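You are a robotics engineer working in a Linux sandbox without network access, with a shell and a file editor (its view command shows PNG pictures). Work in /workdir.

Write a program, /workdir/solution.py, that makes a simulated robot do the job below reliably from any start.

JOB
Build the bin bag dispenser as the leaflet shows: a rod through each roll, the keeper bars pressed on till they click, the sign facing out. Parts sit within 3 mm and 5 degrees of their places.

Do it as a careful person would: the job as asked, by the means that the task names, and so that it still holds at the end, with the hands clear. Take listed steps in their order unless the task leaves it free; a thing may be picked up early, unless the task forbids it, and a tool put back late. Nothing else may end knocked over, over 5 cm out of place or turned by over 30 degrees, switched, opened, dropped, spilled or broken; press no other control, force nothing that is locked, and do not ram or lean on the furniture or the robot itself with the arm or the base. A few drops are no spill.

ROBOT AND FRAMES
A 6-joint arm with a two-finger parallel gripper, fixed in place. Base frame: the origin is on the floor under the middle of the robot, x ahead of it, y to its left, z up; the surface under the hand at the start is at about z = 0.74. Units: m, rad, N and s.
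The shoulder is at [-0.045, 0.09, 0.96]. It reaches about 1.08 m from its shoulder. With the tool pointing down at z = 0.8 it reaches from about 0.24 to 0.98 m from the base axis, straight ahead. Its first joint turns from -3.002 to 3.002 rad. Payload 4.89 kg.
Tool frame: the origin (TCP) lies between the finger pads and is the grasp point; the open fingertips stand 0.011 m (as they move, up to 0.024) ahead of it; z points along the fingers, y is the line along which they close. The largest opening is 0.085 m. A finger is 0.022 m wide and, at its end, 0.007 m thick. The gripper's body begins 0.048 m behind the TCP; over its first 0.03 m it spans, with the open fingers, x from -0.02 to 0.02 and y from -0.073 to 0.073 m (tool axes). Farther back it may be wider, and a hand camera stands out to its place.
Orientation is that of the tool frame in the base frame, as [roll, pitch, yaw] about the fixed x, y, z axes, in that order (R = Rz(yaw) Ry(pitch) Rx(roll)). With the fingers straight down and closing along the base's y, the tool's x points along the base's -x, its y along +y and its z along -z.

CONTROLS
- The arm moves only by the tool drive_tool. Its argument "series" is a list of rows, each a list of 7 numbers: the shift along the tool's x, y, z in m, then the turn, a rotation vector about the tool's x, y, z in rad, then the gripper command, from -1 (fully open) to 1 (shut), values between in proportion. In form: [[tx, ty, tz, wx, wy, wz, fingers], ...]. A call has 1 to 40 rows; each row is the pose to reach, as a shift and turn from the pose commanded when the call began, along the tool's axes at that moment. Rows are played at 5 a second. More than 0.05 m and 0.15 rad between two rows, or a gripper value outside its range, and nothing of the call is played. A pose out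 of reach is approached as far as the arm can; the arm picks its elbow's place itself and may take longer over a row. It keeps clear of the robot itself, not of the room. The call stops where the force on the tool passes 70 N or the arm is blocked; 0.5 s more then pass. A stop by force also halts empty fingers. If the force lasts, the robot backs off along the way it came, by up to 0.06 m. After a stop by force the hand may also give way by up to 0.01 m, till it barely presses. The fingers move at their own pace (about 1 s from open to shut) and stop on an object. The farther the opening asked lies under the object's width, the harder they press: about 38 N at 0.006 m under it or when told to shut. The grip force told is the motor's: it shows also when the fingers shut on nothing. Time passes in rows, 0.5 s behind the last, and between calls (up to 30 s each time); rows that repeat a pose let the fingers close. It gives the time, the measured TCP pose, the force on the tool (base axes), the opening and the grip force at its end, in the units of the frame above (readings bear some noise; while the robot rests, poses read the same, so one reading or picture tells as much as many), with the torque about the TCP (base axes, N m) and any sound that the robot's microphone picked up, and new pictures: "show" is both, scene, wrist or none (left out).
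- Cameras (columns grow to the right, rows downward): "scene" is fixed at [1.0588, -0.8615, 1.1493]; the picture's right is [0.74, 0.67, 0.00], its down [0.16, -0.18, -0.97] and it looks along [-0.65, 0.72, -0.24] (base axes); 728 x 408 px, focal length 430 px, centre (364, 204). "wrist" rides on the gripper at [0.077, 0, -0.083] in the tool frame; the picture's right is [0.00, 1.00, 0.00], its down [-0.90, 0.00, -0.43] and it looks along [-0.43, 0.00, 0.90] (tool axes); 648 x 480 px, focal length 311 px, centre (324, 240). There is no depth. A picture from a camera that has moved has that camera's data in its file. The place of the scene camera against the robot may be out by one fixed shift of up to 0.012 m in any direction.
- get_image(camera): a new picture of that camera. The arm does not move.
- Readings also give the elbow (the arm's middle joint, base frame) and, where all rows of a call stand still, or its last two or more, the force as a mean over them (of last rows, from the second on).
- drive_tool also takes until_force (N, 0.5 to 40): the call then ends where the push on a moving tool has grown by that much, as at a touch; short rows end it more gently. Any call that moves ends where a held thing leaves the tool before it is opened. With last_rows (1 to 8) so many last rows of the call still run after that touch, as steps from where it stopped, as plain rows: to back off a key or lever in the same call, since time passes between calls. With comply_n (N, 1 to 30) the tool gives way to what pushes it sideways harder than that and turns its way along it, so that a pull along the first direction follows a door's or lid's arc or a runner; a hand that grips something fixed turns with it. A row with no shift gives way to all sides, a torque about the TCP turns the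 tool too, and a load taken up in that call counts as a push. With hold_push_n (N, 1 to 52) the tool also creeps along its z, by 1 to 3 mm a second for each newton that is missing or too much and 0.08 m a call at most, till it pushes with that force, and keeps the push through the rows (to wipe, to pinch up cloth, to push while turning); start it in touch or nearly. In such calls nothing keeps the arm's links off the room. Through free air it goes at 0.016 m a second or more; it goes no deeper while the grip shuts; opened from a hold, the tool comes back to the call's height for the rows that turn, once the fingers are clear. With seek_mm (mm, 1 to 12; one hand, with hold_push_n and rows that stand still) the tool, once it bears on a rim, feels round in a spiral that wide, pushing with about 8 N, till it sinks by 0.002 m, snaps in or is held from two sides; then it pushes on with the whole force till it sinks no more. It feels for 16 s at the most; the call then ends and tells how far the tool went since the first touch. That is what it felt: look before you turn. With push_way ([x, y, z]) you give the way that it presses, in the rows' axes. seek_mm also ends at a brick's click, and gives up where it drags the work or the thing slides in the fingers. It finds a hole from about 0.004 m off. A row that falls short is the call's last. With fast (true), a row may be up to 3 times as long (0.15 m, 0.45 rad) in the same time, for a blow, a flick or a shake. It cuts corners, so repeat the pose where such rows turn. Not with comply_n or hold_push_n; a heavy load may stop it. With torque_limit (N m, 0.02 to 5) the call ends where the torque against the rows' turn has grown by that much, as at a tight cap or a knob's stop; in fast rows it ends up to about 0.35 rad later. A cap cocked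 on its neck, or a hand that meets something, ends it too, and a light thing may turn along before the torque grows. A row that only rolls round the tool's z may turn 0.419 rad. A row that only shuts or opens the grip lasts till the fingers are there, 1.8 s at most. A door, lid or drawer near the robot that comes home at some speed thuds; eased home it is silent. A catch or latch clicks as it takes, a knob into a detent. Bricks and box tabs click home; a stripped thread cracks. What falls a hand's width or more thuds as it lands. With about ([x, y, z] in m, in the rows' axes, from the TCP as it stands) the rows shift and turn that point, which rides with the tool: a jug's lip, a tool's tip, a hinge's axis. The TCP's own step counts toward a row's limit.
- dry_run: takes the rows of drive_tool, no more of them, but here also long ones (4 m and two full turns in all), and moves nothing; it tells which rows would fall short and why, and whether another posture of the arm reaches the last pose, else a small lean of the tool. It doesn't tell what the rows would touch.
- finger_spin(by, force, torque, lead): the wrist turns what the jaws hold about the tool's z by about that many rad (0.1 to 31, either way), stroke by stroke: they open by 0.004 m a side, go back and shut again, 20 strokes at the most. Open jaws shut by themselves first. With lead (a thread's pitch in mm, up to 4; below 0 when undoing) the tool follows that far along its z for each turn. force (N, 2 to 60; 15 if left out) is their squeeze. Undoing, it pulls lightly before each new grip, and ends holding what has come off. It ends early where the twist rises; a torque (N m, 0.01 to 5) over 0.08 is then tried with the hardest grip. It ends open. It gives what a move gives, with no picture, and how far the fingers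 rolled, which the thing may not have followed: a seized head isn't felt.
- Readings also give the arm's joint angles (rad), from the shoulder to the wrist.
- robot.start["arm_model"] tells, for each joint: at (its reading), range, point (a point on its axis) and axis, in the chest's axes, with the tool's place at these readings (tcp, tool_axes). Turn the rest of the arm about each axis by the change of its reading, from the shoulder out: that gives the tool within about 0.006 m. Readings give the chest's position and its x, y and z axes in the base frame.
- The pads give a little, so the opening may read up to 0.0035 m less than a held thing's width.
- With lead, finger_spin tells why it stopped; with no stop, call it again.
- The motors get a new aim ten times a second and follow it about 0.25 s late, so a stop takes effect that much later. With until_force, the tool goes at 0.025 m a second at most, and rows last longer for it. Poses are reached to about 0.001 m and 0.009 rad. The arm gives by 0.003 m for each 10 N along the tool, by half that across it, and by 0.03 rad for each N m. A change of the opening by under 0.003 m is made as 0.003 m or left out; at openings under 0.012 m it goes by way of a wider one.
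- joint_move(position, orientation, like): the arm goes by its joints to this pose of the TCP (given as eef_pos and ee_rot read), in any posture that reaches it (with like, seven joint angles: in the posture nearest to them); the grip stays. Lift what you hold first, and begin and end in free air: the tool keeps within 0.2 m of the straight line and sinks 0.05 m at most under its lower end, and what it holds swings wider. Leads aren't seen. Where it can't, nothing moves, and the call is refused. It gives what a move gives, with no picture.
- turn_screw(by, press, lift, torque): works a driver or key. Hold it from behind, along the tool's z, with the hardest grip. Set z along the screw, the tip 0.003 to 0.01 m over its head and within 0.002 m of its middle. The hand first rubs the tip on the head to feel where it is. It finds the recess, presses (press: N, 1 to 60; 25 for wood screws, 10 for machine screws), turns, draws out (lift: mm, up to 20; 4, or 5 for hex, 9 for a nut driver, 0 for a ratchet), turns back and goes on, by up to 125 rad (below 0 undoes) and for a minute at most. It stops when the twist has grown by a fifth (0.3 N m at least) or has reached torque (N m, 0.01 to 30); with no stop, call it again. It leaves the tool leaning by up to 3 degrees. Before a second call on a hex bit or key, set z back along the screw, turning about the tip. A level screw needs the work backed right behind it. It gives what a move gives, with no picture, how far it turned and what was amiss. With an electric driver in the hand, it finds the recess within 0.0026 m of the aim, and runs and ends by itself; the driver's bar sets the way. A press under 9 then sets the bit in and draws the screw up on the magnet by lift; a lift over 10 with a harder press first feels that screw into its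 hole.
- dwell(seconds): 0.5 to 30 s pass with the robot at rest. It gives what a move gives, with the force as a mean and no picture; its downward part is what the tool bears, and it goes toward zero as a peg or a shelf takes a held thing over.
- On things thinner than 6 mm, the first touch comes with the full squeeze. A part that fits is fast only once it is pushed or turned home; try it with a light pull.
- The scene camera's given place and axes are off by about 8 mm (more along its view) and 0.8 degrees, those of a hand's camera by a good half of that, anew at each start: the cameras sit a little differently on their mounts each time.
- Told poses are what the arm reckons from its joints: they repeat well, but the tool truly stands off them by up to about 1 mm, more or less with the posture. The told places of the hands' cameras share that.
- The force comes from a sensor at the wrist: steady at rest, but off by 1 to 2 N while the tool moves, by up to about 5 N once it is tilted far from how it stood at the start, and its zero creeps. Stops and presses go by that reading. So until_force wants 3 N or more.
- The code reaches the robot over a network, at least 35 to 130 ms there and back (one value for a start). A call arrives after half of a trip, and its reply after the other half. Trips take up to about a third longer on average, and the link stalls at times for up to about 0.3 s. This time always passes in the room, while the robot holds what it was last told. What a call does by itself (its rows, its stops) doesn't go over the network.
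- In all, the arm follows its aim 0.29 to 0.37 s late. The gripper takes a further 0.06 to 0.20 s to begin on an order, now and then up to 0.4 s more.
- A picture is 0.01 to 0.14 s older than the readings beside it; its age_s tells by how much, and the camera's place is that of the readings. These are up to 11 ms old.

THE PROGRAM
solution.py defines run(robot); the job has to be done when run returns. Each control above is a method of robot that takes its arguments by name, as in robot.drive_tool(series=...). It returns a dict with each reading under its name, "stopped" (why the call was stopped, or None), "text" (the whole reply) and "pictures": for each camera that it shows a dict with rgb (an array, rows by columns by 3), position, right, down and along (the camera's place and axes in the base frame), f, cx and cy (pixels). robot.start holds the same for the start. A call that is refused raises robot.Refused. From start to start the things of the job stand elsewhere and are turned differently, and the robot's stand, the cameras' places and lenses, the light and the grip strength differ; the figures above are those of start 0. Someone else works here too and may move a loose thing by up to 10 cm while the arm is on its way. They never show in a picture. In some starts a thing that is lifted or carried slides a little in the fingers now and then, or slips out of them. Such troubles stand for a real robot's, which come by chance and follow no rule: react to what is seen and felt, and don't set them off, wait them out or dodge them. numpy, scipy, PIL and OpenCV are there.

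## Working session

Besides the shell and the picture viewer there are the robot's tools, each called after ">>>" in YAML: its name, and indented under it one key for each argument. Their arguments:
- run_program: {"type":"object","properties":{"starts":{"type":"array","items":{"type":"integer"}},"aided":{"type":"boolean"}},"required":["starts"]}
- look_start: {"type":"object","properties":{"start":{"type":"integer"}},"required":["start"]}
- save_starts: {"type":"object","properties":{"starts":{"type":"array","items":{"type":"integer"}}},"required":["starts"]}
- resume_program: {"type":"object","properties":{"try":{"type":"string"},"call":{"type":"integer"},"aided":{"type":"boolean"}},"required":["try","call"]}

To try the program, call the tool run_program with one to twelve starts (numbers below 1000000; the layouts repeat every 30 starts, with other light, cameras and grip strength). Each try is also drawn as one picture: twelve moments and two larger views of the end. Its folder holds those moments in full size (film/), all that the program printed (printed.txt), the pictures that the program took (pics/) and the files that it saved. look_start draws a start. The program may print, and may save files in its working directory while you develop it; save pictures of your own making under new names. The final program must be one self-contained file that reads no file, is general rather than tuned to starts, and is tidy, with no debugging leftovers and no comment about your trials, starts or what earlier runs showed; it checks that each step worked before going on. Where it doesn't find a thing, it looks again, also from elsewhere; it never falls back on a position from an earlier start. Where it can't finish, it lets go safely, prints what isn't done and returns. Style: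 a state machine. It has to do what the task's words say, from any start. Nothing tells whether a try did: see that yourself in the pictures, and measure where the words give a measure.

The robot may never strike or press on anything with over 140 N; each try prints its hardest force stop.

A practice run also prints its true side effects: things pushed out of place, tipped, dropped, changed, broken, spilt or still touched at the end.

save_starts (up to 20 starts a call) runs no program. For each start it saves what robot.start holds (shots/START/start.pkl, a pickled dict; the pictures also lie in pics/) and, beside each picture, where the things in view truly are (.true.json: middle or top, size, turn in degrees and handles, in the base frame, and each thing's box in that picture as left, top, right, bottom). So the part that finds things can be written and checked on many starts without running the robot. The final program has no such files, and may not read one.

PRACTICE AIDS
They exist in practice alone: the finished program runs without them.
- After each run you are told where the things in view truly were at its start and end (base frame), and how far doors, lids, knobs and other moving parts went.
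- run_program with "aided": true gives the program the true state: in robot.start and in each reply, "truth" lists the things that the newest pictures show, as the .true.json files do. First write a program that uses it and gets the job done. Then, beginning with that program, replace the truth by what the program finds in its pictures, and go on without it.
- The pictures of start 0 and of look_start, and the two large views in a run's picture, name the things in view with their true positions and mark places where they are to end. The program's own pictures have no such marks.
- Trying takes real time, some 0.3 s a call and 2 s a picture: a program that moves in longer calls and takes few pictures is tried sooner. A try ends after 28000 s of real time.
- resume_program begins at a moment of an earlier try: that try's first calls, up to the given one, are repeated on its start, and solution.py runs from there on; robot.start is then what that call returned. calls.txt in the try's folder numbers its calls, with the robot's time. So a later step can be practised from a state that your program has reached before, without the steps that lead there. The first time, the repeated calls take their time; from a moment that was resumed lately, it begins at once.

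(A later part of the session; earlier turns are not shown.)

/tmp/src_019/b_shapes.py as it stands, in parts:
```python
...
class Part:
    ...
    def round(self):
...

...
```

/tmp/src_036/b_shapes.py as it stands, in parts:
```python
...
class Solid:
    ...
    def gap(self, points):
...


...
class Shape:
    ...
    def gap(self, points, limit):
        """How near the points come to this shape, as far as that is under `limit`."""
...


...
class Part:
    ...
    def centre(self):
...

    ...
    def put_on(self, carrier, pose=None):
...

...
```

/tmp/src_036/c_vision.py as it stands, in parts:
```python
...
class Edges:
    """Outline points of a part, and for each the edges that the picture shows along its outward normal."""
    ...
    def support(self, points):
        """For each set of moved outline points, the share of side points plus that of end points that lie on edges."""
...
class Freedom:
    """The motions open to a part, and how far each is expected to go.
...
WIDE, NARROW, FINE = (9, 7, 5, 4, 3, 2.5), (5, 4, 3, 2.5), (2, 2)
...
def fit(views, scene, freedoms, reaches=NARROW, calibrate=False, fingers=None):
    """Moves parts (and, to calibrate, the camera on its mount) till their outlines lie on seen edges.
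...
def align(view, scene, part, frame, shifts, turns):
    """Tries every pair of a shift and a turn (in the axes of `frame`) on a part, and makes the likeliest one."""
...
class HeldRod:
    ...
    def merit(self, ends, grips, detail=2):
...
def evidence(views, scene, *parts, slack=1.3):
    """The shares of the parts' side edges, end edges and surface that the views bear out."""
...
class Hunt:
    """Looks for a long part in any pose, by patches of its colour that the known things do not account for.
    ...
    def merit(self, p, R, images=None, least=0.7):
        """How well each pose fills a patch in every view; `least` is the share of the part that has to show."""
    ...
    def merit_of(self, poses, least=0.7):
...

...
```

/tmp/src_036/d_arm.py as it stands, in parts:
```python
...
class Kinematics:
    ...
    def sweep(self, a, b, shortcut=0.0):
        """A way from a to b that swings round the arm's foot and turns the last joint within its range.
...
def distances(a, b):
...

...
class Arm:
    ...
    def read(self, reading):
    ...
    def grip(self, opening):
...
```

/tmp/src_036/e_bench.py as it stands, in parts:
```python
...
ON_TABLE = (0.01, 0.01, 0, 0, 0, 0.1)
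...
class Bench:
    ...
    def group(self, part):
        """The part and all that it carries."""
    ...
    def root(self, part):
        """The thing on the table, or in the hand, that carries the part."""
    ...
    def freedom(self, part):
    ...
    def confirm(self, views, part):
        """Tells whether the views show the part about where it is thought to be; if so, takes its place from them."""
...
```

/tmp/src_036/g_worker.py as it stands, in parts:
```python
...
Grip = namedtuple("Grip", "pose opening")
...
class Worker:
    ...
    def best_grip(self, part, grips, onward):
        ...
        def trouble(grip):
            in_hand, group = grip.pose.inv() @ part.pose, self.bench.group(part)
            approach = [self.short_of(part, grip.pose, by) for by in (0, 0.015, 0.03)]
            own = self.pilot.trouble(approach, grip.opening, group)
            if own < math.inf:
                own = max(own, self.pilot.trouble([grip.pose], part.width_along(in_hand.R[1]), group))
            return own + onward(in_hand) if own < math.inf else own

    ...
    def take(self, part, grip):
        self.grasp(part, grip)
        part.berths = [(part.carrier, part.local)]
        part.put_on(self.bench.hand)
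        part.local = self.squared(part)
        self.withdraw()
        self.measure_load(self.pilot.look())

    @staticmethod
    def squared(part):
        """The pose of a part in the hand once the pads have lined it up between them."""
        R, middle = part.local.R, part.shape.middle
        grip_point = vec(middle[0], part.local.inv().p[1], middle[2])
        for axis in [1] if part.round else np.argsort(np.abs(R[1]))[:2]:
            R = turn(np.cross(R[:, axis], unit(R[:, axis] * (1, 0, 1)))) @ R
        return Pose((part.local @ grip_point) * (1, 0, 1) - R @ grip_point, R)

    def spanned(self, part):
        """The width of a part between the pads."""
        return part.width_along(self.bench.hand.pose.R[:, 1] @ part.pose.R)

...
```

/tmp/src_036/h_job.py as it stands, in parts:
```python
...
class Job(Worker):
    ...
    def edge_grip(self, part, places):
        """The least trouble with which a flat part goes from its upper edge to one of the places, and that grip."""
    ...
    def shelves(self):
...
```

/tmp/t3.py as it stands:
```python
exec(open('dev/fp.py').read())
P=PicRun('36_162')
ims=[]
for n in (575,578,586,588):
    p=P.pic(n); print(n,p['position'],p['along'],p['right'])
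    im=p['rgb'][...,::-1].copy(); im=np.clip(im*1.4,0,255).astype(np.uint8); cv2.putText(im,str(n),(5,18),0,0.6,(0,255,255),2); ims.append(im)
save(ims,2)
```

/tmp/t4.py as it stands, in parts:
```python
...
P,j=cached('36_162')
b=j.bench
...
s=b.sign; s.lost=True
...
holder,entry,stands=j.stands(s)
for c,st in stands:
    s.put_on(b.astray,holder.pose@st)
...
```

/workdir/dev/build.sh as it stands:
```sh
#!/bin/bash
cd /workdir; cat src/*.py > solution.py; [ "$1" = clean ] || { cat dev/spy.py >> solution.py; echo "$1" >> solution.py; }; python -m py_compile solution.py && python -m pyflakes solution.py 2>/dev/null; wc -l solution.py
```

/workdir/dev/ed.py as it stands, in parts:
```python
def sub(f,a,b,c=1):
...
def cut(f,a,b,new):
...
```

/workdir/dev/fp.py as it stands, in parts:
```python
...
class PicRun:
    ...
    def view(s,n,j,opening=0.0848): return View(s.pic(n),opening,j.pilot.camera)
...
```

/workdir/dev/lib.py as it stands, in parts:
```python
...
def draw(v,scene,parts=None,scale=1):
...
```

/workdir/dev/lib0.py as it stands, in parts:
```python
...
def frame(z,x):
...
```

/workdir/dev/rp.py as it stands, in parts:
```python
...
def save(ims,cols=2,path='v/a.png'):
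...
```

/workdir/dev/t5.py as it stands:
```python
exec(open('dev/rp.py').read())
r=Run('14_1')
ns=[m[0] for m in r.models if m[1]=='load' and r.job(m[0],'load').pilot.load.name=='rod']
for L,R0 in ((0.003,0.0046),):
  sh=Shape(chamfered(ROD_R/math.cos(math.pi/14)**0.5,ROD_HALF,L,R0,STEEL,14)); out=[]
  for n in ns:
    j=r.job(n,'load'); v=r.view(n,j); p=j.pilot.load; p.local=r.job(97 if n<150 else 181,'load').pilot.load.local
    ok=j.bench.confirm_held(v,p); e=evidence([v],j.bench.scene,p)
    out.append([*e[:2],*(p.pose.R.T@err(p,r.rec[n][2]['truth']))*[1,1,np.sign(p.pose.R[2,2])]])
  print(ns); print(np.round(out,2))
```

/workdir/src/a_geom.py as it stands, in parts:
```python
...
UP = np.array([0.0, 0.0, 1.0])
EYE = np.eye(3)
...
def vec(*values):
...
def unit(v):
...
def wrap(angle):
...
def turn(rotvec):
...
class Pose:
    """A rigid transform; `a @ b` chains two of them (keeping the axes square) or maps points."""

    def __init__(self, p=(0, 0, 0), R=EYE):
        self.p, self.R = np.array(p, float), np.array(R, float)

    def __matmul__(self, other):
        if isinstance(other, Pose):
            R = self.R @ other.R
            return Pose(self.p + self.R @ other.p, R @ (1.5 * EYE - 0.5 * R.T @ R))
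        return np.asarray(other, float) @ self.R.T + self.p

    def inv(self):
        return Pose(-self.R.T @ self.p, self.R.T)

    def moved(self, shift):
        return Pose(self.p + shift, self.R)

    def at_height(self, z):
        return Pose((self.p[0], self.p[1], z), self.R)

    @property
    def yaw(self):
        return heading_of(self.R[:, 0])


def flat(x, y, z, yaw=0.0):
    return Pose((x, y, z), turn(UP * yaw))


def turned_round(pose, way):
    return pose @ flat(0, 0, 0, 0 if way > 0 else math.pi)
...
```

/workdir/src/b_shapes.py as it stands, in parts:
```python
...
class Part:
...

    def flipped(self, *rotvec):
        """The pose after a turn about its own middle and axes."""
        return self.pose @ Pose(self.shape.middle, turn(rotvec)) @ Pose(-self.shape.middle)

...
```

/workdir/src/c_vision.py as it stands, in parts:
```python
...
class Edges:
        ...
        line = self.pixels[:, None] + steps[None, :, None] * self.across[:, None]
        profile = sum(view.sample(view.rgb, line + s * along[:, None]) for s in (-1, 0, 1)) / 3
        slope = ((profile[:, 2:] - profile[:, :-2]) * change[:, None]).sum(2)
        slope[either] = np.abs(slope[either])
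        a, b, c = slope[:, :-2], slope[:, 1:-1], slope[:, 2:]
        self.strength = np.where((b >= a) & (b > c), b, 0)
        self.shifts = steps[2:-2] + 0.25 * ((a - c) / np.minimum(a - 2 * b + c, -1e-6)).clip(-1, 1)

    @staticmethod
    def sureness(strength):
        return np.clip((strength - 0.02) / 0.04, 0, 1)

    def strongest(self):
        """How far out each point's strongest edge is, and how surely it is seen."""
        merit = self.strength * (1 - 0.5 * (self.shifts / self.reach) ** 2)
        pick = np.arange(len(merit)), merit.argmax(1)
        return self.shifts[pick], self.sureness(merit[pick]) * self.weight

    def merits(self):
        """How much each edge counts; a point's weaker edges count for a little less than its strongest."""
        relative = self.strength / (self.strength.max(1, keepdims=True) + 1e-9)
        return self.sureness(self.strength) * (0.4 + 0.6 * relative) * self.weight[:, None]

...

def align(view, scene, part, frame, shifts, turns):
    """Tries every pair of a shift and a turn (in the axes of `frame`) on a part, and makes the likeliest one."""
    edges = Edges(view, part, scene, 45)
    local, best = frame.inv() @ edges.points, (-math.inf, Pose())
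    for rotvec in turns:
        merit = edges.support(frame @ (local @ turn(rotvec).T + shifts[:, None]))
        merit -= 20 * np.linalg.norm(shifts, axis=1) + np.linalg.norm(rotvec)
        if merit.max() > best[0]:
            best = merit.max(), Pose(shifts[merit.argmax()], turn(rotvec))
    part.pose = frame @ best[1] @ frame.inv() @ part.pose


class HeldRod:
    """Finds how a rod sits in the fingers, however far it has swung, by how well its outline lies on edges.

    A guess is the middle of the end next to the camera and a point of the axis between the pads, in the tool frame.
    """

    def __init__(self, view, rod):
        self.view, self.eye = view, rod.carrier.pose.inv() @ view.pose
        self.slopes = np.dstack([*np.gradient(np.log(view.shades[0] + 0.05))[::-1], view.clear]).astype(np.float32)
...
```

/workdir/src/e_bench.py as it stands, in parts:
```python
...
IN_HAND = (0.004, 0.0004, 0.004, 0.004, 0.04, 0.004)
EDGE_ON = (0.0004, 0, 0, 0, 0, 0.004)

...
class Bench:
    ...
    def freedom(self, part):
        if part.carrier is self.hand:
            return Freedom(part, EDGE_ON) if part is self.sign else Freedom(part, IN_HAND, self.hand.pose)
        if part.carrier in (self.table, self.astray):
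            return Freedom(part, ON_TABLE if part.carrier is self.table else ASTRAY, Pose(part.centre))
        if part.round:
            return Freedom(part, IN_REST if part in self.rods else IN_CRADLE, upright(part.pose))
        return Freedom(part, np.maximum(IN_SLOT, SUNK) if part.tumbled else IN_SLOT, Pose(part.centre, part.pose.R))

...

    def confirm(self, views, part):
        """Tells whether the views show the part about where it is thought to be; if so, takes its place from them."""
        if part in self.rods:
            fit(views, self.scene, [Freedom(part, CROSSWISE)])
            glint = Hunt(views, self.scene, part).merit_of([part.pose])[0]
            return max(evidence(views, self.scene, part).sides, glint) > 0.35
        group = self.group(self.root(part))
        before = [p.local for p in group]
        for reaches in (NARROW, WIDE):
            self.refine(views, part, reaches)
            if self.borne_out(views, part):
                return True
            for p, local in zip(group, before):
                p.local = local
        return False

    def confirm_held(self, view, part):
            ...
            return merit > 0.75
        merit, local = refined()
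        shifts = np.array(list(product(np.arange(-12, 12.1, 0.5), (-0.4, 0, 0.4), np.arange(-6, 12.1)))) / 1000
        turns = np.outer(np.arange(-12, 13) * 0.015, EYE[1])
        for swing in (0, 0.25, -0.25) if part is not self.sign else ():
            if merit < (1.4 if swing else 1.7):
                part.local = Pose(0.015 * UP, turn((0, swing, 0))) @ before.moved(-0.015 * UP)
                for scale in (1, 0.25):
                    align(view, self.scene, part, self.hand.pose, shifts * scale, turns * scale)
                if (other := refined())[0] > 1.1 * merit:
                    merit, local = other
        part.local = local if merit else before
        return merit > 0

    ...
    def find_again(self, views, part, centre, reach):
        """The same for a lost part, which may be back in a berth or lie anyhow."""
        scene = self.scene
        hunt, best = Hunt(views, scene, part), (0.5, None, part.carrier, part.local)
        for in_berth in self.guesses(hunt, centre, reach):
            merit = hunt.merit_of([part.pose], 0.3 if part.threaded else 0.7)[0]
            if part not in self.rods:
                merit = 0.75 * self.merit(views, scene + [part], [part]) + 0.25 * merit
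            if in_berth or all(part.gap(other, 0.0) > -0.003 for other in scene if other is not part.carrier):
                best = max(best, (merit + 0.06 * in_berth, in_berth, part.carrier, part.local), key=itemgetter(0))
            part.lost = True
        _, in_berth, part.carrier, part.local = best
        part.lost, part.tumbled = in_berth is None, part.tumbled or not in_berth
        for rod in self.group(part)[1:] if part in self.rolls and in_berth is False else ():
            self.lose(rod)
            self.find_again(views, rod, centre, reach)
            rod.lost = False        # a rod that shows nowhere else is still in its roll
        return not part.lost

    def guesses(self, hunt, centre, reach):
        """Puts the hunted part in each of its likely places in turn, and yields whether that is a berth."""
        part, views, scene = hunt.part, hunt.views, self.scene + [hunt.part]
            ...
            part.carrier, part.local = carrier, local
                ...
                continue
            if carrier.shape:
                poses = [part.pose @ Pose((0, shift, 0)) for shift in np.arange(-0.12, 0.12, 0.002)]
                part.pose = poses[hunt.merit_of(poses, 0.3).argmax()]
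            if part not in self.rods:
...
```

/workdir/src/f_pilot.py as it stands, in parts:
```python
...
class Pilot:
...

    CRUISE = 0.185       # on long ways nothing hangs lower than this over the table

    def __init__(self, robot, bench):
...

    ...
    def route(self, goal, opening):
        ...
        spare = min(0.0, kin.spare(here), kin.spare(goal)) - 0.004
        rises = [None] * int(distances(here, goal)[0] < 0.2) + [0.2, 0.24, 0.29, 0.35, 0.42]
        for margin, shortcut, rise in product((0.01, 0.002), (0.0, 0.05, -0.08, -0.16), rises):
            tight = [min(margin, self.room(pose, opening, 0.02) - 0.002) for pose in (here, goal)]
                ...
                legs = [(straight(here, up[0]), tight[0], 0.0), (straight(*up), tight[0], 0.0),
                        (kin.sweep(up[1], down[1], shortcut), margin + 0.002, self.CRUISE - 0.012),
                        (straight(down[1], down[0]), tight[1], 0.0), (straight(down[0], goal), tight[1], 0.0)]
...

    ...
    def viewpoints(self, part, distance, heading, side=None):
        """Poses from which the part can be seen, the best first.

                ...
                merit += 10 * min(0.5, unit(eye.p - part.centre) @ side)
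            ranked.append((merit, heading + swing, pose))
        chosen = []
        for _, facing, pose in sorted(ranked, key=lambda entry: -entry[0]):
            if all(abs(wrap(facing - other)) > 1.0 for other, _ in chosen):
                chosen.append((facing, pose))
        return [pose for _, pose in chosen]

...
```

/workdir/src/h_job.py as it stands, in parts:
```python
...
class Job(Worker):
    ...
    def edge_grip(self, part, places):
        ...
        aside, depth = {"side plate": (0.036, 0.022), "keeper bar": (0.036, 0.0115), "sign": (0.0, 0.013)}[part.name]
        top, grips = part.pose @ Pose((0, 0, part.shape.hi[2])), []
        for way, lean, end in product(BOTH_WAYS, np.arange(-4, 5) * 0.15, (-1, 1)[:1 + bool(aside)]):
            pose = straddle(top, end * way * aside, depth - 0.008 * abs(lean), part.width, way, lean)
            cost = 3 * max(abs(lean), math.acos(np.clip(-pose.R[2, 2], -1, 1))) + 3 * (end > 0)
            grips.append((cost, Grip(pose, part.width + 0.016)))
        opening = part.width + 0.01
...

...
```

```bash
cd /workdir; cat > /tmp/e1.py <<'E'
exec(open('dev/ed.py').read())
# overlap: soft, and neighbours refitted
sub('e','''            if in_berth or all(part.gap(other, 0.0) > -0.003 for other in scene if other is not part.carrier):
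                best = max(best, (merit + 0.06 * in_berth, in_berth, part.carrier, part.local), key=itemgetter(0))
            part.lost = True
        _, in_berth, part.carrier, part.local = best
        part.lost, part.tumbled = in_berth is None, part.tumbled or not in_berth
''','''            merit += 0.06 if in_berth else -self.clash(part, scene)
            best = max(best, (merit, in_berth, part.carrier, part.local), key=itemgetter(0))
            part.lost = True
        _, in_berth, part.carrier, part.local = best
        part.lost, part.tumbled = in_berth is None, part.tumbled or not in_berth
        for thing in dict.fromkeys(self.root(p) for p in scene if in_berth is False and part.gap(p, 0.02) < 0.02):
            self.confirm(views, thing)      # the part may have pushed it
''')
sub('e','''    def guesses(self''','''    @staticmethod
    def clash(part, scene):
        """How much it speaks against a pose that it lies in other things; a thing of the same paint rules it out."""
        return max((20 if part.shape.paints[0] not in other.shape.paints else 9999) * (-0.003 - part.gap(other, -0.003))
                   for other in scene if other is not part.carrier)

    def guesses(self''')
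sub('e','''EDGE_ON = (''','''ON_END = (0.002, 0.0005, 0.004, 0.02, 0.03, 0.15)
EDGE_ON = (''')
sub('e','''        if part.carrier in (self.table, self.astray):
            return Freedom(part, ON_TABLE if''','''        if part.carrier is self.astray and part.on_end and not part.round:
            foot = part.centre - part.pose.R[:, 1] * math.copysign(part.shape.half[1], part.pose.R[2, 1])
            return Freedom(part, ON_END, Pose(foot, part.pose.R))
        if part.carrier in (self.table, self.astray):
            return Freedom(part, ON_TABLE if''')
sub('f','''            ranked.append((merit, heading + swing, pose))
        chosen = []
        for _, facing, pose in sorted(ranked, key=lambda entry: -entry[0]):
            if all(abs(wrap(facing - other)) > 1.0 for other, _ in chosen):
                chosen.append((facing, pose))''','''            ranked.append((merit, unit(eye.p - part.centre), pose))
        chosen = []
        for _, sight, pose in sorted(ranked, key=itemgetter(0), reverse=True):
            if all(sight @ other < math.cos(0.38) for other, _ in chosen):
                chosen.append((sight, pose))''')
sub('f','''"""Poses from which the part can be seen, the best first.''','''"""Poses that show the part from different directions, the best first.''')
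sub('f','''    CRUISE = 0.185       # on long ways nothing hangs lower than this over the table
''','''    CRUISE = 0.173       # on long ways the empty hand stays this far over the table, above the standing rolls
    CARRY = 0.085        # and a load, which should not have far to fall, this far
''')
sub('f','''        rises = [None] * int(distances(here, goal)[0] < 0.2) + [0.2, 0.24, 0.29, 0.35, 0.42]
''','''        rises = [None] * int(distances(here, goal)[0] < 0.2) + [0.115, 0.14, 0.17] * bool(self.load)
        rises += [0.2, 0.24, 0.27, 0.3, 0.35, 0.42]
''')
sub('f','''(kin.sweep(up[1], down[1], shortcut), margin + 0.002, self.CRUISE - 0.012),''','''(kin.sweep(up[1], down[1], shortcut), 2 * margin, self.CARRY if self.load else self.CRUISE),''')
E
python /tmp/e1.py; grep -n "def gap" -A8 src/b_shapes.py | tail -22; python /tmp/t3.py >/dev/null; cat >> /tmp/t4.py <<'E'
print('---')
for ns in ((573,586),(586,588),(594,596,598,600),(588,590)):
  vs=[P.view(n,j) for n in ns]
  for c,st in stands[4:6]:
    s.lost=False; s.put_on(b.astray,holder.pose@st)
    ok=b.confirm(vs,s); print(ns,ok,s.centre.round(3),s.pose.R[:,1].round(2),np.round(evidence(vs,b.scene,s),2), j.edge_grip(s,j.shelves())[0])
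E
python /tmp/t4.py | cut -c1-200
```

```text
86-
87-
--
128:    def gap(self, points, limit):
129-        """How near the points come to this shape, as far as that is under `limit`."""
130-        points = points[((points > self.lo - limit) & (points < self.hi + limit)).all(1)]
131-        return min(limit, *(s.gap(points).min() for s in self.solids)) if len(points) else limit
132-
133-
134-def base_shape():
135-    solids = [box(span(0.112), span(0.124, -0.010), (0, FLOOR), PALE),
136-              box(span(0.0795), span(0.0063, SIGN_SLOT_Y), (FLOOR, SIGN_SLOT_TOP), SLATE)]
--
277:    def gap(self, other, limit):
278-        """How near two parts come, as far as that is under `limit`."""
279-        there, own, others = other.pose.inv() @ self.pose, self.shape, other.shape
280-        if np.linalg.norm(there @ own.middle - others.middle) > own.radius + others.radius + limit:
281-            return limit
282-        return min(others.gap(there @ own.probes, limit), own.gap(there.inv() @ others.probes, limit))
283-
284-
285-def cast(parts, origin, rays):
True [0.5277752  0.26632262 0.75040309]
7.7 [0.502 0.303 0.821] [[0.6, 0.0, -0.8], [-0.8, 0.0, -0.6], [0.0, 1.0, 0.0]] True [0.506 0.296 0.821] [ 0.08 -0.07  0.99] [0.84 1.   0.79] 3.2594201511228715
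7.7 [0.502 0.303 0.821] [[0.6, 0.0, 0.8], [-0.8, 0.0, 0.6], [-0.0, -1.0, 0.0]] True [0.506 0.296 0.821] [-0.08  0.07 -0.99] [0.84 1.   0.79] 7.989723836929167
7.7 [0.502 0.303 0.821] [[-0.6, -0.0, 0.8], [0.8, -0.0, 0.6], [-0.0, 1.0, 0.0]] True [0.509 0.298 0.821] [ 0.04 -0.09  1.  ] [0.65 1.   0.93] 2.8646934314928467
7.7 [0.502 0.303 0.821] [[-0.6, -0.0, -0.8], [0.8, -0.0, -0.6], [0.0, -1.0, 0.0]] True [0.509 0.298 0.821] [-0.04  0.09 -1.  ] [0.65 1.   0.93] 3.170185498429926
6.0 [0.528 0.266 0.821] [[0.6, 0.0, -0.8], [-0.8, 0.0, -0.6], [0.0, 1.0, 0.0]] True [0.527 0.268 0.821] [-0.01 -0.01  1.  ] [0.72 0.32 0.68] 3.17612891238925
6.0 [0.528 0.266 0.821] [[0.6, 0.0, 0.8], [-0.8, 0.0, 0.6], [-0.0, -1.0, 0.0]] True [0.527 0.268 0.821] [ 0.01  0.01 -1.  ] [0.72 0.32 0.68] 2.859244982813808
6.0 [0.528 0.266 0.821] [[-0.6, -0.0, 0.8], [0.8, -0.0, 0.6], [-0.0, 1.0, 0.0]] True [0.527 0.268 0.821] [-0.02 -0.01  1.  ] [0.72 0.32 0.81] 2.858982202332175
6.0 [0.528 0.266 0.821] [[-0.6, -0.0, -0.8], [0.8, -0.0, -0.6], [0.0, -1.0, 0.0]] True [0.527 0.268 0.821] [ 0.02  0.01 -1.  ] [0.72 0.32 0.81] 3.1782565997975847
True [0.55  0.228 0.753] [ 0.82  0.57 -0.01] 0.02 0.13 [0.22 0.16 0.06] [('plate rack', np.float64(-0.0029))]
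False [0.434 0.391 0.785] [ 0.71 -0.63  0.3 ] 0.24 0.16 [0.28 0.34 0.04] [('base', np.float64(-0.0011)), ('green roll', np.float64(-0.0012)), ('keeper bar', np.float64(-0.0069)), ('side plate', np.flo
False [0.4   0.422 0.777] [ 0.76 -0.63  0.16] 0.21 0.51 [0.57 0.56 0.42] [('base', np.float64(-0.0005)), ('black roll', np.float64(-0.0007))]
False [0.515 0.393 0.775] [ 0.5   0.74 -0.44] 0.23 0.44 [0.39 0.26 0.81] [('base', np.float64(-0.0068)), ('side plate', np.float64(-0.003)), ('rod', np.float64(-0.0018))]
False [0.363 0.456 0.773] [ 0.72 -0.7  -0.04] 0.03 0.37 [0.4  0.33 0.37] [('base', np.float64(-0.0063)), ('black roll', np.float64(-0.0005)), ('side plate', np.float64(-0.0017))]
False [0.383 0.44  0.771] [ 0.78 -0.6  -0.2 ] 0.1 0.28 [0.61 0.21 0.17] [('base', np.float64(-0.0038)), ('black roll', np.float64(-0.0011)), ('side plate', np.float64(-0.0024))]
---
(573, 586) False [0.528 0.266 0.821] [0. 0. 1.] [0.27 0.2  0.62] 3.1277332243476907
(573, 586) False [0.528 0.266 0.821] [ 0.  0. -1.] [0.27 0.2  0.62] 2.91238898038469
(586, 588) False [0.528 0.266 0.821] [0. 0. 1.] [0.2  0.16 0.58] 3.1277332243476907
(586, 588) False [0.528 0.266 0.821] [ 0.  0. -1.] [0.2  0.16 0.58] 2.91238898038469
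(594, 596, 598, 600) False [0.528 0.266 0.821] [0. 0. 1.] [0.17 0.21 0.62] 3.1277332243476907
(594, 596, 598, 600) False [0.528 0.266 0.821] [ 0.  0. -1.] [0.17 0.21 0.62] 2.91238898038469
(588, 590) False [0.528 0.266 0.821] [0. 0. 1.] [0.2  0.24 0.58] 3.1277332243476907
(588, 590) False [0.528 0.266 0.821] [ 0.  0. -1.] [0.2  0.24 0.58] 2.91238898038469
```

```bash
cd /workdir; cat > /tmp/e1.py <<'E'
exec(open('dev/ed.py').read())
sub('e','''        if part.carrier is self.astray and part.on_end and not part.round:
            foot = part.centre - part.pose.R[:, 1] * math.copysign(part.shape.half[1], part.pose.R[2, 1])
            return Freedom(part, ON_END, Pose(foot, part.pose.R))
''','''        if part.upended:
            return Freedom(part, ON_END, part.foot)
''')
sub('b','''    def flipped(self''','''    @property
    def upended(self):
        return self.on_end and not self.round

    @property
    def foot(self):
        """The part's axes in the middle of its lower end."""
        return self.pose @ Pose(self.shape.middle - EYE[1] * math.copysign(self.shape.half[1], self.pose.R[2, 1]))

    def flipped(self''')
sub('g','part.on_end and not part.round','part.upended',0)
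sub('e','''    def confirm(self, views, part):''','''    def find_lean(self, views, part):
        """Fits a flat part that stands on its end in a slot, in which it may lean to either side."""
        foot, tries = part.foot, []
        scene, on_foot = list({*self.scene, part}), foot.inv() @ part.pose
        for lean in (0, 0.1, -0.1, 0.2, -0.2):
            part.pose = foot @ flat(0, 0, 0, lean) @ on_foot
            fit(views, scene, [self.freedom(part)], WIDE)
            tries.append((self.merit(views, scene, [part]), part.local))
        part.local = max(tries, key=itemgetter(0))[1]

    def confirm(self, views, part):''')
sub('e','''        group = self.group(self.root(part))
        before = [p.local for p in group]
''','''        group = self.group(self.root(part))
        before = [p.local for p in group]
        if part.upended:
            self.find_lean(views, part)
''')
sub('e','''            if carrier.shape:
''','''            if part.upended:
                self.find_lean(views, part)
            elif carrier.shape:
''')
sub('e','''scene, on_foot = list({*self.scene, part}), foot.inv() @ part.pose''','''scene, on_foot = self.scene + [part] * part.lost, foot.inv() @ part.pose''')
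E
python /tmp/e1.py; python /tmp/t4.py | cut -c1-200 | sed -n '6,10p;16,30p'
```

```text
6.0 [0.528 0.266 0.821] [[0.6, 0.0, -0.8], [-0.8, 0.0, -0.6], [0.0, 1.0, 0.0]] True [0.52 0.28 0.82] [-0.14  0.2   0.97] [1.   1.   0.72] 2.9678842925246225
6.0 [0.528 0.266 0.821] [[0.6, 0.0, 0.8], [-0.8, 0.0, 0.6], [-0.0, -1.0, 0.0]] True [0.52 0.28 0.82] [ 0.14 -0.2  -0.97] [1.   1.   0.72] inf
6.0 [0.528 0.266 0.821] [[-0.6, -0.0, 0.8], [0.8, -0.0, 0.6], [-0.0, 1.0, 0.0]] True [0.52 0.28 0.82] [-0.14  0.2   0.97] [1.   1.   0.97] inf
6.0 [0.528 0.266 0.821] [[-0.6, -0.0, -0.8], [0.8, -0.0, -0.6], [0.0, -1.0, 0.0]] True [0.52 0.28 0.82] [ 0.14 -0.2  -0.97] [1.   1.   0.97] 2.9674232107776453
True [0.55  0.228 0.753] [ 0.82  0.57 -0.01] 0.02 0.13 [0.22 0.16 0.06] [('plate rack', np.float64(-0.0029))]
---
(573, 586) True [0.519 0.281 0.82 ] [-0.13  0.18  0.97] [0.62 0.48 0.7 ] 2.9640229087007155
(573, 586) True [0.519 0.281 0.82 ] [ 0.13 -0.18 -0.97] [0.62 0.48 0.7 ] inf
(586, 588) True [0.54  0.258 0.82 ] [ 0.16 -0.18  0.97] [0.47 0.32 0.68] 2.930994477029082
(586, 588) True [0.54  0.258 0.82 ] [-0.16  0.18 -0.97] [0.47 0.32 0.68] 3.0130624735281106
(594, 596, 598, 600) False [0.528 0.266 0.821] [0. 0. 1.] [0.17 0.21 0.62] 3.1277332243476907
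(594, 596, 598, 600) False [0.528 0.266 0.821] [ 0.  0. -1.] [0.17 0.21 0.62] 2.91238898038469
(588, 590) False [0.528 0.266 0.821] [0. 0. 1.] [0.2  0.24 0.58] 3.1277332243476907
(588, 590) False [0.528 0.266 0.821] [ 0.  0. -1.] [0.2  0.24 0.58] 2.91238898038469
```

```bash
cd /workdir; cat > /tmp/e1.py <<'E'
exec(open('dev/ed.py').read())
cut('e','''    def find_lean(''','''    def confirm(self, views, part):''','''    def find_lean(self, views, part):
        """Fits a flat part that stands on its end in a slot, in which it may lean to either side."""
        others, plumb, tries = [p for p in self.scene if p is not part], part.plumb, []
        hunt, on_foot = Hunt(views, others, part), part.foot.inv() @ part.pose
        for lean in (0, 0.12, -0.12, 0.24, -0.24):
            poses = [plumb @ on_foot.inv() @ flat(0, 0, shift, lean) @ on_foot for shift in np.arange(-0.04, 0.041, 0.004)]
            part.pose = poses[hunt.merit_of(poses, 0.3).argmax()]
            fit(views, others + [part], [self.freedom(part)], WIDE)
            tries.append((self.merit(views, others + [part], [part]), part.local))
        part.local = max(tries, key=itemgetter(0))[1]

''')
sub('b','''    def flipped(self''','''    @property
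    def plumb(self):
        """The pose of a part on end once it has been tipped upright about its foot."""
        foot = self.foot
        way = foot.R[:, 1] * np.sign(foot.R[2, 1])
        return Pose(foot.p, turn(np.cross(way, UP)) @ foot.R) @ foot.inv() @ self.pose

    def flipped(self''')
sub('g','''        part.local = self.squared(part)
''','''        part.local = self.squared(part, part.local)
''')
cut('g','''    def squared(part):''','''    def spanned''','''    def squared(part, in_hand):
        """The pose of a part in the hand once the pads have lined it up between them."""
        R, middle = in_hand.R, part.shape.middle
        grip_point = vec(middle[0], in_hand.inv().p[1], middle[2])
        for axis in [1] if part.round else np.argsort(np.abs(R[1]))[:2]:
            R = turn(np.cross(R[:, axis], unit(R[:, axis] * (1, 0, 1)))) @ R
        return Pose((in_hand @ grip_point) * (1, 0, 1) - R @ grip_point, R)

''')
sub('g','''            in_hand, group = grip.pose.inv() @ part.pose, self.bench.group(part)''','''            in_hand, group = self.squared(part, grip.pose.inv() @ part.pose), self.bench.group(part)''')
sub('h','''        top, grips = part.pose @ Pose((0, 0, part.shape.hi[2])), []
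''','''        frame = part.plumb if part.upended else part.pose       # the fingers tip a part that leans in its slot upright
        top, grips = frame @ Pose((0, 0, part.shape.hi[2])), []
        wide = part.width + 0.016 + 2.3 * np.linalg.norm(frame @ part.shape.middle - part.centre)
''')
sub('h','''            grips.append((cost, Grip(pose, part.width + 0.016)))''','''            grips.append((cost, Grip(pose, wide)))''')
E
python /tmp/e1.py; time python /tmp/t4.py | cut -c1-200 | sed -n '6,10p;16,30p'
```

```text
6.0 [0.528 0.266 0.821] [[0.6, 0.0, -0.8], [-0.8, 0.0, -0.6], [0.0, 1.0, 0.0]] True [0.537 0.279 0.821] [-0.03  0.08  1.  ] [0.48 0.5  0.61] 2.912320641246128
6.0 [0.528 0.266 0.821] [[0.6, 0.0, 0.8], [-0.8, 0.0, 0.6], [-0.0, -1.0, 0.0]] True [0.537 0.279 0.821] [ 0.03 -0.08 -1.  ] [0.49 0.5  0.61] 3.0072135963756446
6.0 [0.528 0.266 0.821] [[-0.6, -0.0, 0.8], [0.8, -0.0, 0.6], [-0.0, 1.0, 0.0]] True [0.537 0.279 0.821] [-0.03  0.08  1.  ] [0.48 0.55 0.64] 2.9998152141534202
6.0 [0.528 0.266 0.821] [[-0.6, -0.0, -0.8], [0.8, -0.0, -0.6], [0.0, -1.0, 0.0]] True [0.537 0.279 0.821] [ 0.03 -0.08 -1.  ] [0.46 0.5  0.64] 2.9123206594948026
True [0.55  0.228 0.753] [ 0.82  0.57 -0.01] 0.02 0.13 [0.22 0.16 0.06] [('plate rack', np.float64(-0.0029))]
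---
(573, 586) False [0.528 0.266 0.821] [0. 0. 1.] [0.27 0.2  0.62] 3.127733224347695
(573, 586) False [0.528 0.266 0.821] [ 0.  0. -1.] [0.27 0.2  0.62] 2.91238898038469
(586, 588) False [0.528 0.266 0.821] [0. 0. 1.] [0.2  0.16 0.58] 3.127733224347695
(586, 588) False [0.528 0.266 0.821] [ 0.  0. -1.] [0.2  0.16 0.58] 2.91238898038469
(594, 596, 598, 600) False [0.528 0.266 0.821] [0. 0. 1.] [0.17 0.21 0.62] 3.127733224347695
(594, 596, 598, 600) False [0.528 0.266 0.821] [ 0.  0. -1.] [0.17 0.21 0.62] 2.91238898038469
(588, 590) False [0.528 0.266 0.821] [0. 0. 1.] [0.2  0.24 0.58] 3.127733224347695
(588, 590) False [0.528 0.266 0.821] [ 0.  0. -1.] [0.2  0.24 0.58] 2.91238898038469
real	0m34.767s
user	0m34.801s
sys	0m0.395s
```

```bash
cd /workdir; cat > /tmp/e1.py <<'E'
exec(open('dev/ed.py').read())
cut('c','''def align(''','''class HeldRod''','''def align(views, scene, part, frame, shifts, turns, caution=1.0):
    """Tries every pair of a shift and a turn (in the axes of `frame`) on a part, and makes the likeliest one."""
    outlines, best = [Edges(view, part, scene, 45) for view in views], (-math.inf, Pose())
    for rotvec in turns:
        merit = np.mean([edges.support(frame @ ((frame.inv() @ edges.points) @ turn(rotvec).T + shifts[:, None]))
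                         for edges in outlines], axis=0)
        merit -= caution * (20 * np.linalg.norm(shifts, axis=1) + np.linalg.norm(rotvec))
        if merit.max() > best[0]:
            best = merit.max(), Pose(shifts[merit.argmax()], turn(rotvec))
    part.pose = frame @ best[1] @ frame.inv() @ part.pose


''')
sub('e','align(view, self.scene','align([view], self.scene')
cut('e','''    def find_lean(''','''    def confirm(self, views, part):''','''    def find_lean(self, views, part):
        """Fits a flat part that stands on its end in a slot, in which it may lean to either side."""
        scene, plumb, tries = self.scene + [part] * part.lost, part.plumb, []
        shifts, turns = np.outer(np.arange(-30, 31) * 0.001, EYE[2]), np.outer(np.arange(-6, 7) * 0.015, EYE[2])
        for lean in (0, 0.16, -0.16):
            part.pose = plumb
            part.pose = part.foot @ flat(0, 0, 0, lean) @ part.foot.inv() @ plumb
            align(views, scene, part, part.foot, shifts, turns, 0.2)
            fit(views, scene, [self.freedom(part)], WIDE)
            tries.append((self.merit(views, scene, [part]), part.local))
        part.local = max(tries, key=itemgetter(0))[1]

''')
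E
python /tmp/e1.py; time python /tmp/t4.py | cut -c1-200 | sed -n '6,10p;16,30p'
```

```text
6.0 [0.528 0.266 0.821] [[0.6, 0.0, -0.8], [-0.8, 0.0, -0.6], [0.0, 1.0, 0.0]] True [0.52 0.28 0.82] [-0.14  0.2   0.97] [1.   1.   0.72] 3.2470764376325625
6.0 [0.528 0.266 0.821] [[0.6, 0.0, 0.8], [-0.8, 0.0, 0.6], [-0.0, -1.0, 0.0]] True [0.52 0.28 0.82] [ 0.14 -0.2  -0.97] [1.   1.   0.72] 3.173839055639427
6.0 [0.528 0.266 0.821] [[-0.6, -0.0, 0.8], [0.8, -0.0, 0.6], [-0.0, 1.0, 0.0]] True [0.52 0.28 0.82] [-0.14  0.2   0.97] [1.   1.   0.97] 3.1730729258980688
6.0 [0.528 0.266 0.821] [[-0.6, -0.0, -0.8], [0.8, -0.0, -0.6], [0.0, -1.0, 0.0]] True [0.52 0.28 0.82] [ 0.14 -0.2  -0.97] [1.   1.   0.97] 3.246396429894871
True [0.55  0.228 0.753] [ 0.82  0.57 -0.01] 0.02 0.13 [0.22 0.16 0.06] [('plate rack', np.float64(-0.0029))]
---
(573, 586) True [0.519 0.281 0.82 ] [-0.13  0.18  0.97] [0.63 0.48 0.7 ] 3.192509160979493
(573, 586) True [0.519 0.281 0.82 ] [ 0.13 -0.18 -0.97] [0.63 0.48 0.7 ] 3.086780704307617
(586, 588) True [0.54  0.258 0.82 ] [ 0.16 -0.18  0.97] [0.45 0.32 0.68] 2.9692885117455146
(586, 588) True [0.54  0.258 0.82 ] [-0.16  0.18 -0.97] [0.47 0.32 0.68] 3.809182141918552
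(594, 596, 598, 600) False [0.528 0.266 0.821] [0. 0. 1.] [0.17 0.21 0.62] 3.127733224347695
(594, 596, 598, 600) False [0.528 0.266 0.821] [ 0.  0. -1.] [0.17 0.21 0.62] 2.91238898038469
(588, 590) False [0.528 0.266 0.821] [0. 0. 1.] [0.2  0.24 0.58] 3.127733224347695
(588, 590) False [0.528 0.266 0.821] [ 0.  0. -1.] [0.2  0.24 0.58] 2.91238898038469
real	0m27.440s
user	0m27.278s
sys	0m0.394s
```

```bash
cd /workdir; python - <<'E'
s=open('/tmp/t4.py').read(); i=s.index('for c,st in stands:'); open('/tmp/t5.py','w').write(s[:i]+'''
vs=[P.view(n,j) for n in (586,588,596,598)]
s.put_on(b.astray,holder.pose@stands[6][1]); pl=s.pose; ft=s.foot
for sh,le in product((0.019,-0.019),(0.24,-0.24)):
    s.pose=ft@flat(0,0,sh,le)@ft.inv()@pl
    if np.linalg.norm(s.centre-(0.534,0.291,0.821))<0.01: break
print(s.centre,np.round(evidence(vs,b.scene,s),2))
fit(vs,b.scene,[b.freedom(s)],WIDE)
print(s.centre,np.round(evidence(vs,b.scene,s),2),s.pose.R.round(2))
save([draw(v,b.scene,[s,b.rack])[:300,100:548] for v in vs])
''')
E
python /tmp/t5.py
```

```text
True [0.5277752  0.26632262 0.75040309]
[0.5330456  0.2918383  0.81925343] [0.29 0.33 0.73]
[0.53269338 0.29173747 0.81996477] [0.39 0.33 0.78] [[-0.59 -0.05  0.81]
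 [ 0.78  0.25  0.58]
 [-0.23  0.97 -0.11]]
```

View /workdir/v/a.png

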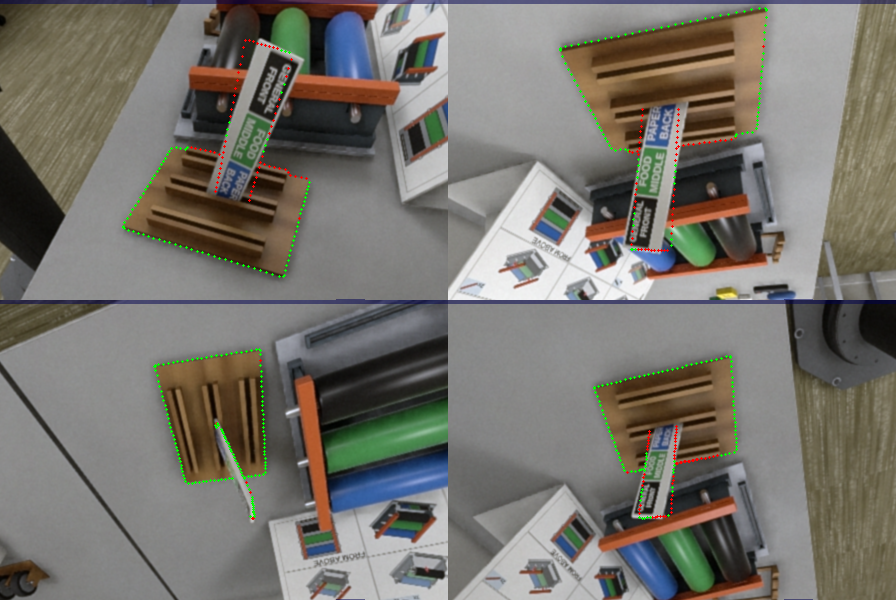

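```bash
cd /workdir; cat > /tmp/e1.py <<'E'
exec(open('dev/ed.py').read())
cut('b','''        """The pose of a part on end once''','''    def flipped''','''        """The pose of a flat part on end once its faces have been tipped upright about its foot."""
        foot = self.foot
        return foot @ flat(0, 0, 0, -math.atan(foot.R[2, 0] / foot.R[2, 1])) @ foot.inv() @ self.pose

''')
sub('e','''        shifts, turns = np.outer(np.arange(-30, 31) * 0.001, EYE[2]), np.outer(np.arange(-6, 7) * 0.015, EYE[2])
''','''        shifts = np.outer(np.arange(-30, 31) * 0.001, EYE[2])
        turns = np.array(list(product(np.arange(-6, 7) * 0.035, [0], np.arange(-5, 6) * 0.02)))
''')
sub('e','ON_END = (0.002, 0.0005, 0.004, 0.02, 0.03, 0.15)','ON_END = (0.002, 0.001, 0.004, 0.05, 0.03, 0.1)')
E
python /tmp/e1.py; time python /tmp/t4.py | cut -c1-200 | sed -n '6,10p;16,30p'
```

```text
6.0 [0.528 0.266 0.821] [[0.6, 0.0, -0.8], [-0.8, 0.0, -0.6], [0.0, 1.0, 0.0]] True [0.52 0.28 0.82] [-0.14  0.2   0.97] [1.   0.95 0.72] 3.256341077672184
6.0 [0.528 0.266 0.821] [[0.6, 0.0, 0.8], [-0.8, 0.0, 0.6], [-0.0, -1.0, 0.0]] True [0.52 0.28 0.82] [ 0.14 -0.2  -0.97] [1.   0.95 0.72] 3.160124682739396
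6.0 [0.528 0.266 0.821] [[-0.6, -0.0, 0.8], [0.8, -0.0, 0.6], [-0.0, 1.0, 0.0]] True [0.52 0.28 0.82] [-0.14  0.2   0.97] [1.   0.95 0.97] 3.1605972930436277
6.0 [0.528 0.266 0.821] [[-0.6, -0.0, -0.8], [0.8, -0.0, -0.6], [0.0, -1.0, 0.0]] True [0.52 0.28 0.82] [ 0.14 -0.2  -0.97] [1.   0.95 0.97] 3.2575676768694732
True [0.55  0.228 0.753] [ 0.82  0.57 -0.01] 0.02 0.13 [0.22 0.16 0.06] [('plate rack', np.float64(-0.0029))]
---
(573, 586) True [0.519 0.28  0.82 ] [-0.12  0.18  0.98] [0.62 0.56 0.7 ] 3.196834994988336
(573, 586) True [0.519 0.28  0.82 ] [ 0.12 -0.18 -0.98] [0.62 0.56 0.7 ] 3.0763116802654533
(586, 588) True [0.533 0.288 0.815] [0.05 0.33 0.94] [1.   0.4  0.72] 2.4481655548395005
(586, 588) True [0.533 0.288 0.815] [-0.05 -0.33 -0.94] [1.   0.4  0.72] 4.49028943354068
(594, 596, 598, 600) False [0.528 0.266 0.821] [0. 0. 1.] [0.17 0.21 0.62] 3.127733224347695
(594, 596, 598, 600) False [0.528 0.266 0.821] [ 0.  0. -1.] [0.17 0.21 0.62] 2.91238898038469
(588, 590) True [0.532 0.289 0.814] [0.05 0.33 0.94] [1.   0.4  0.71] 2.4484832454994327
(588, 590) True [0.532 0.289 0.814] [-0.05 -0.33 -0.94] [1.   0.4  0.71] 4.4649012781215225
real	0m42.943s
user	0m42.973s
sys	0m0.377s
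```

```bash
cd /workdir; dev/build.sh "DROPS=(11,['plate','bar','sign'],(8,22)); ONLY=lambda j,p: p not in j.bench.rolls"; rm -rf /tmp/src_037; cp -r src /tmp/src_037
```

```text
2838 solution.py
```

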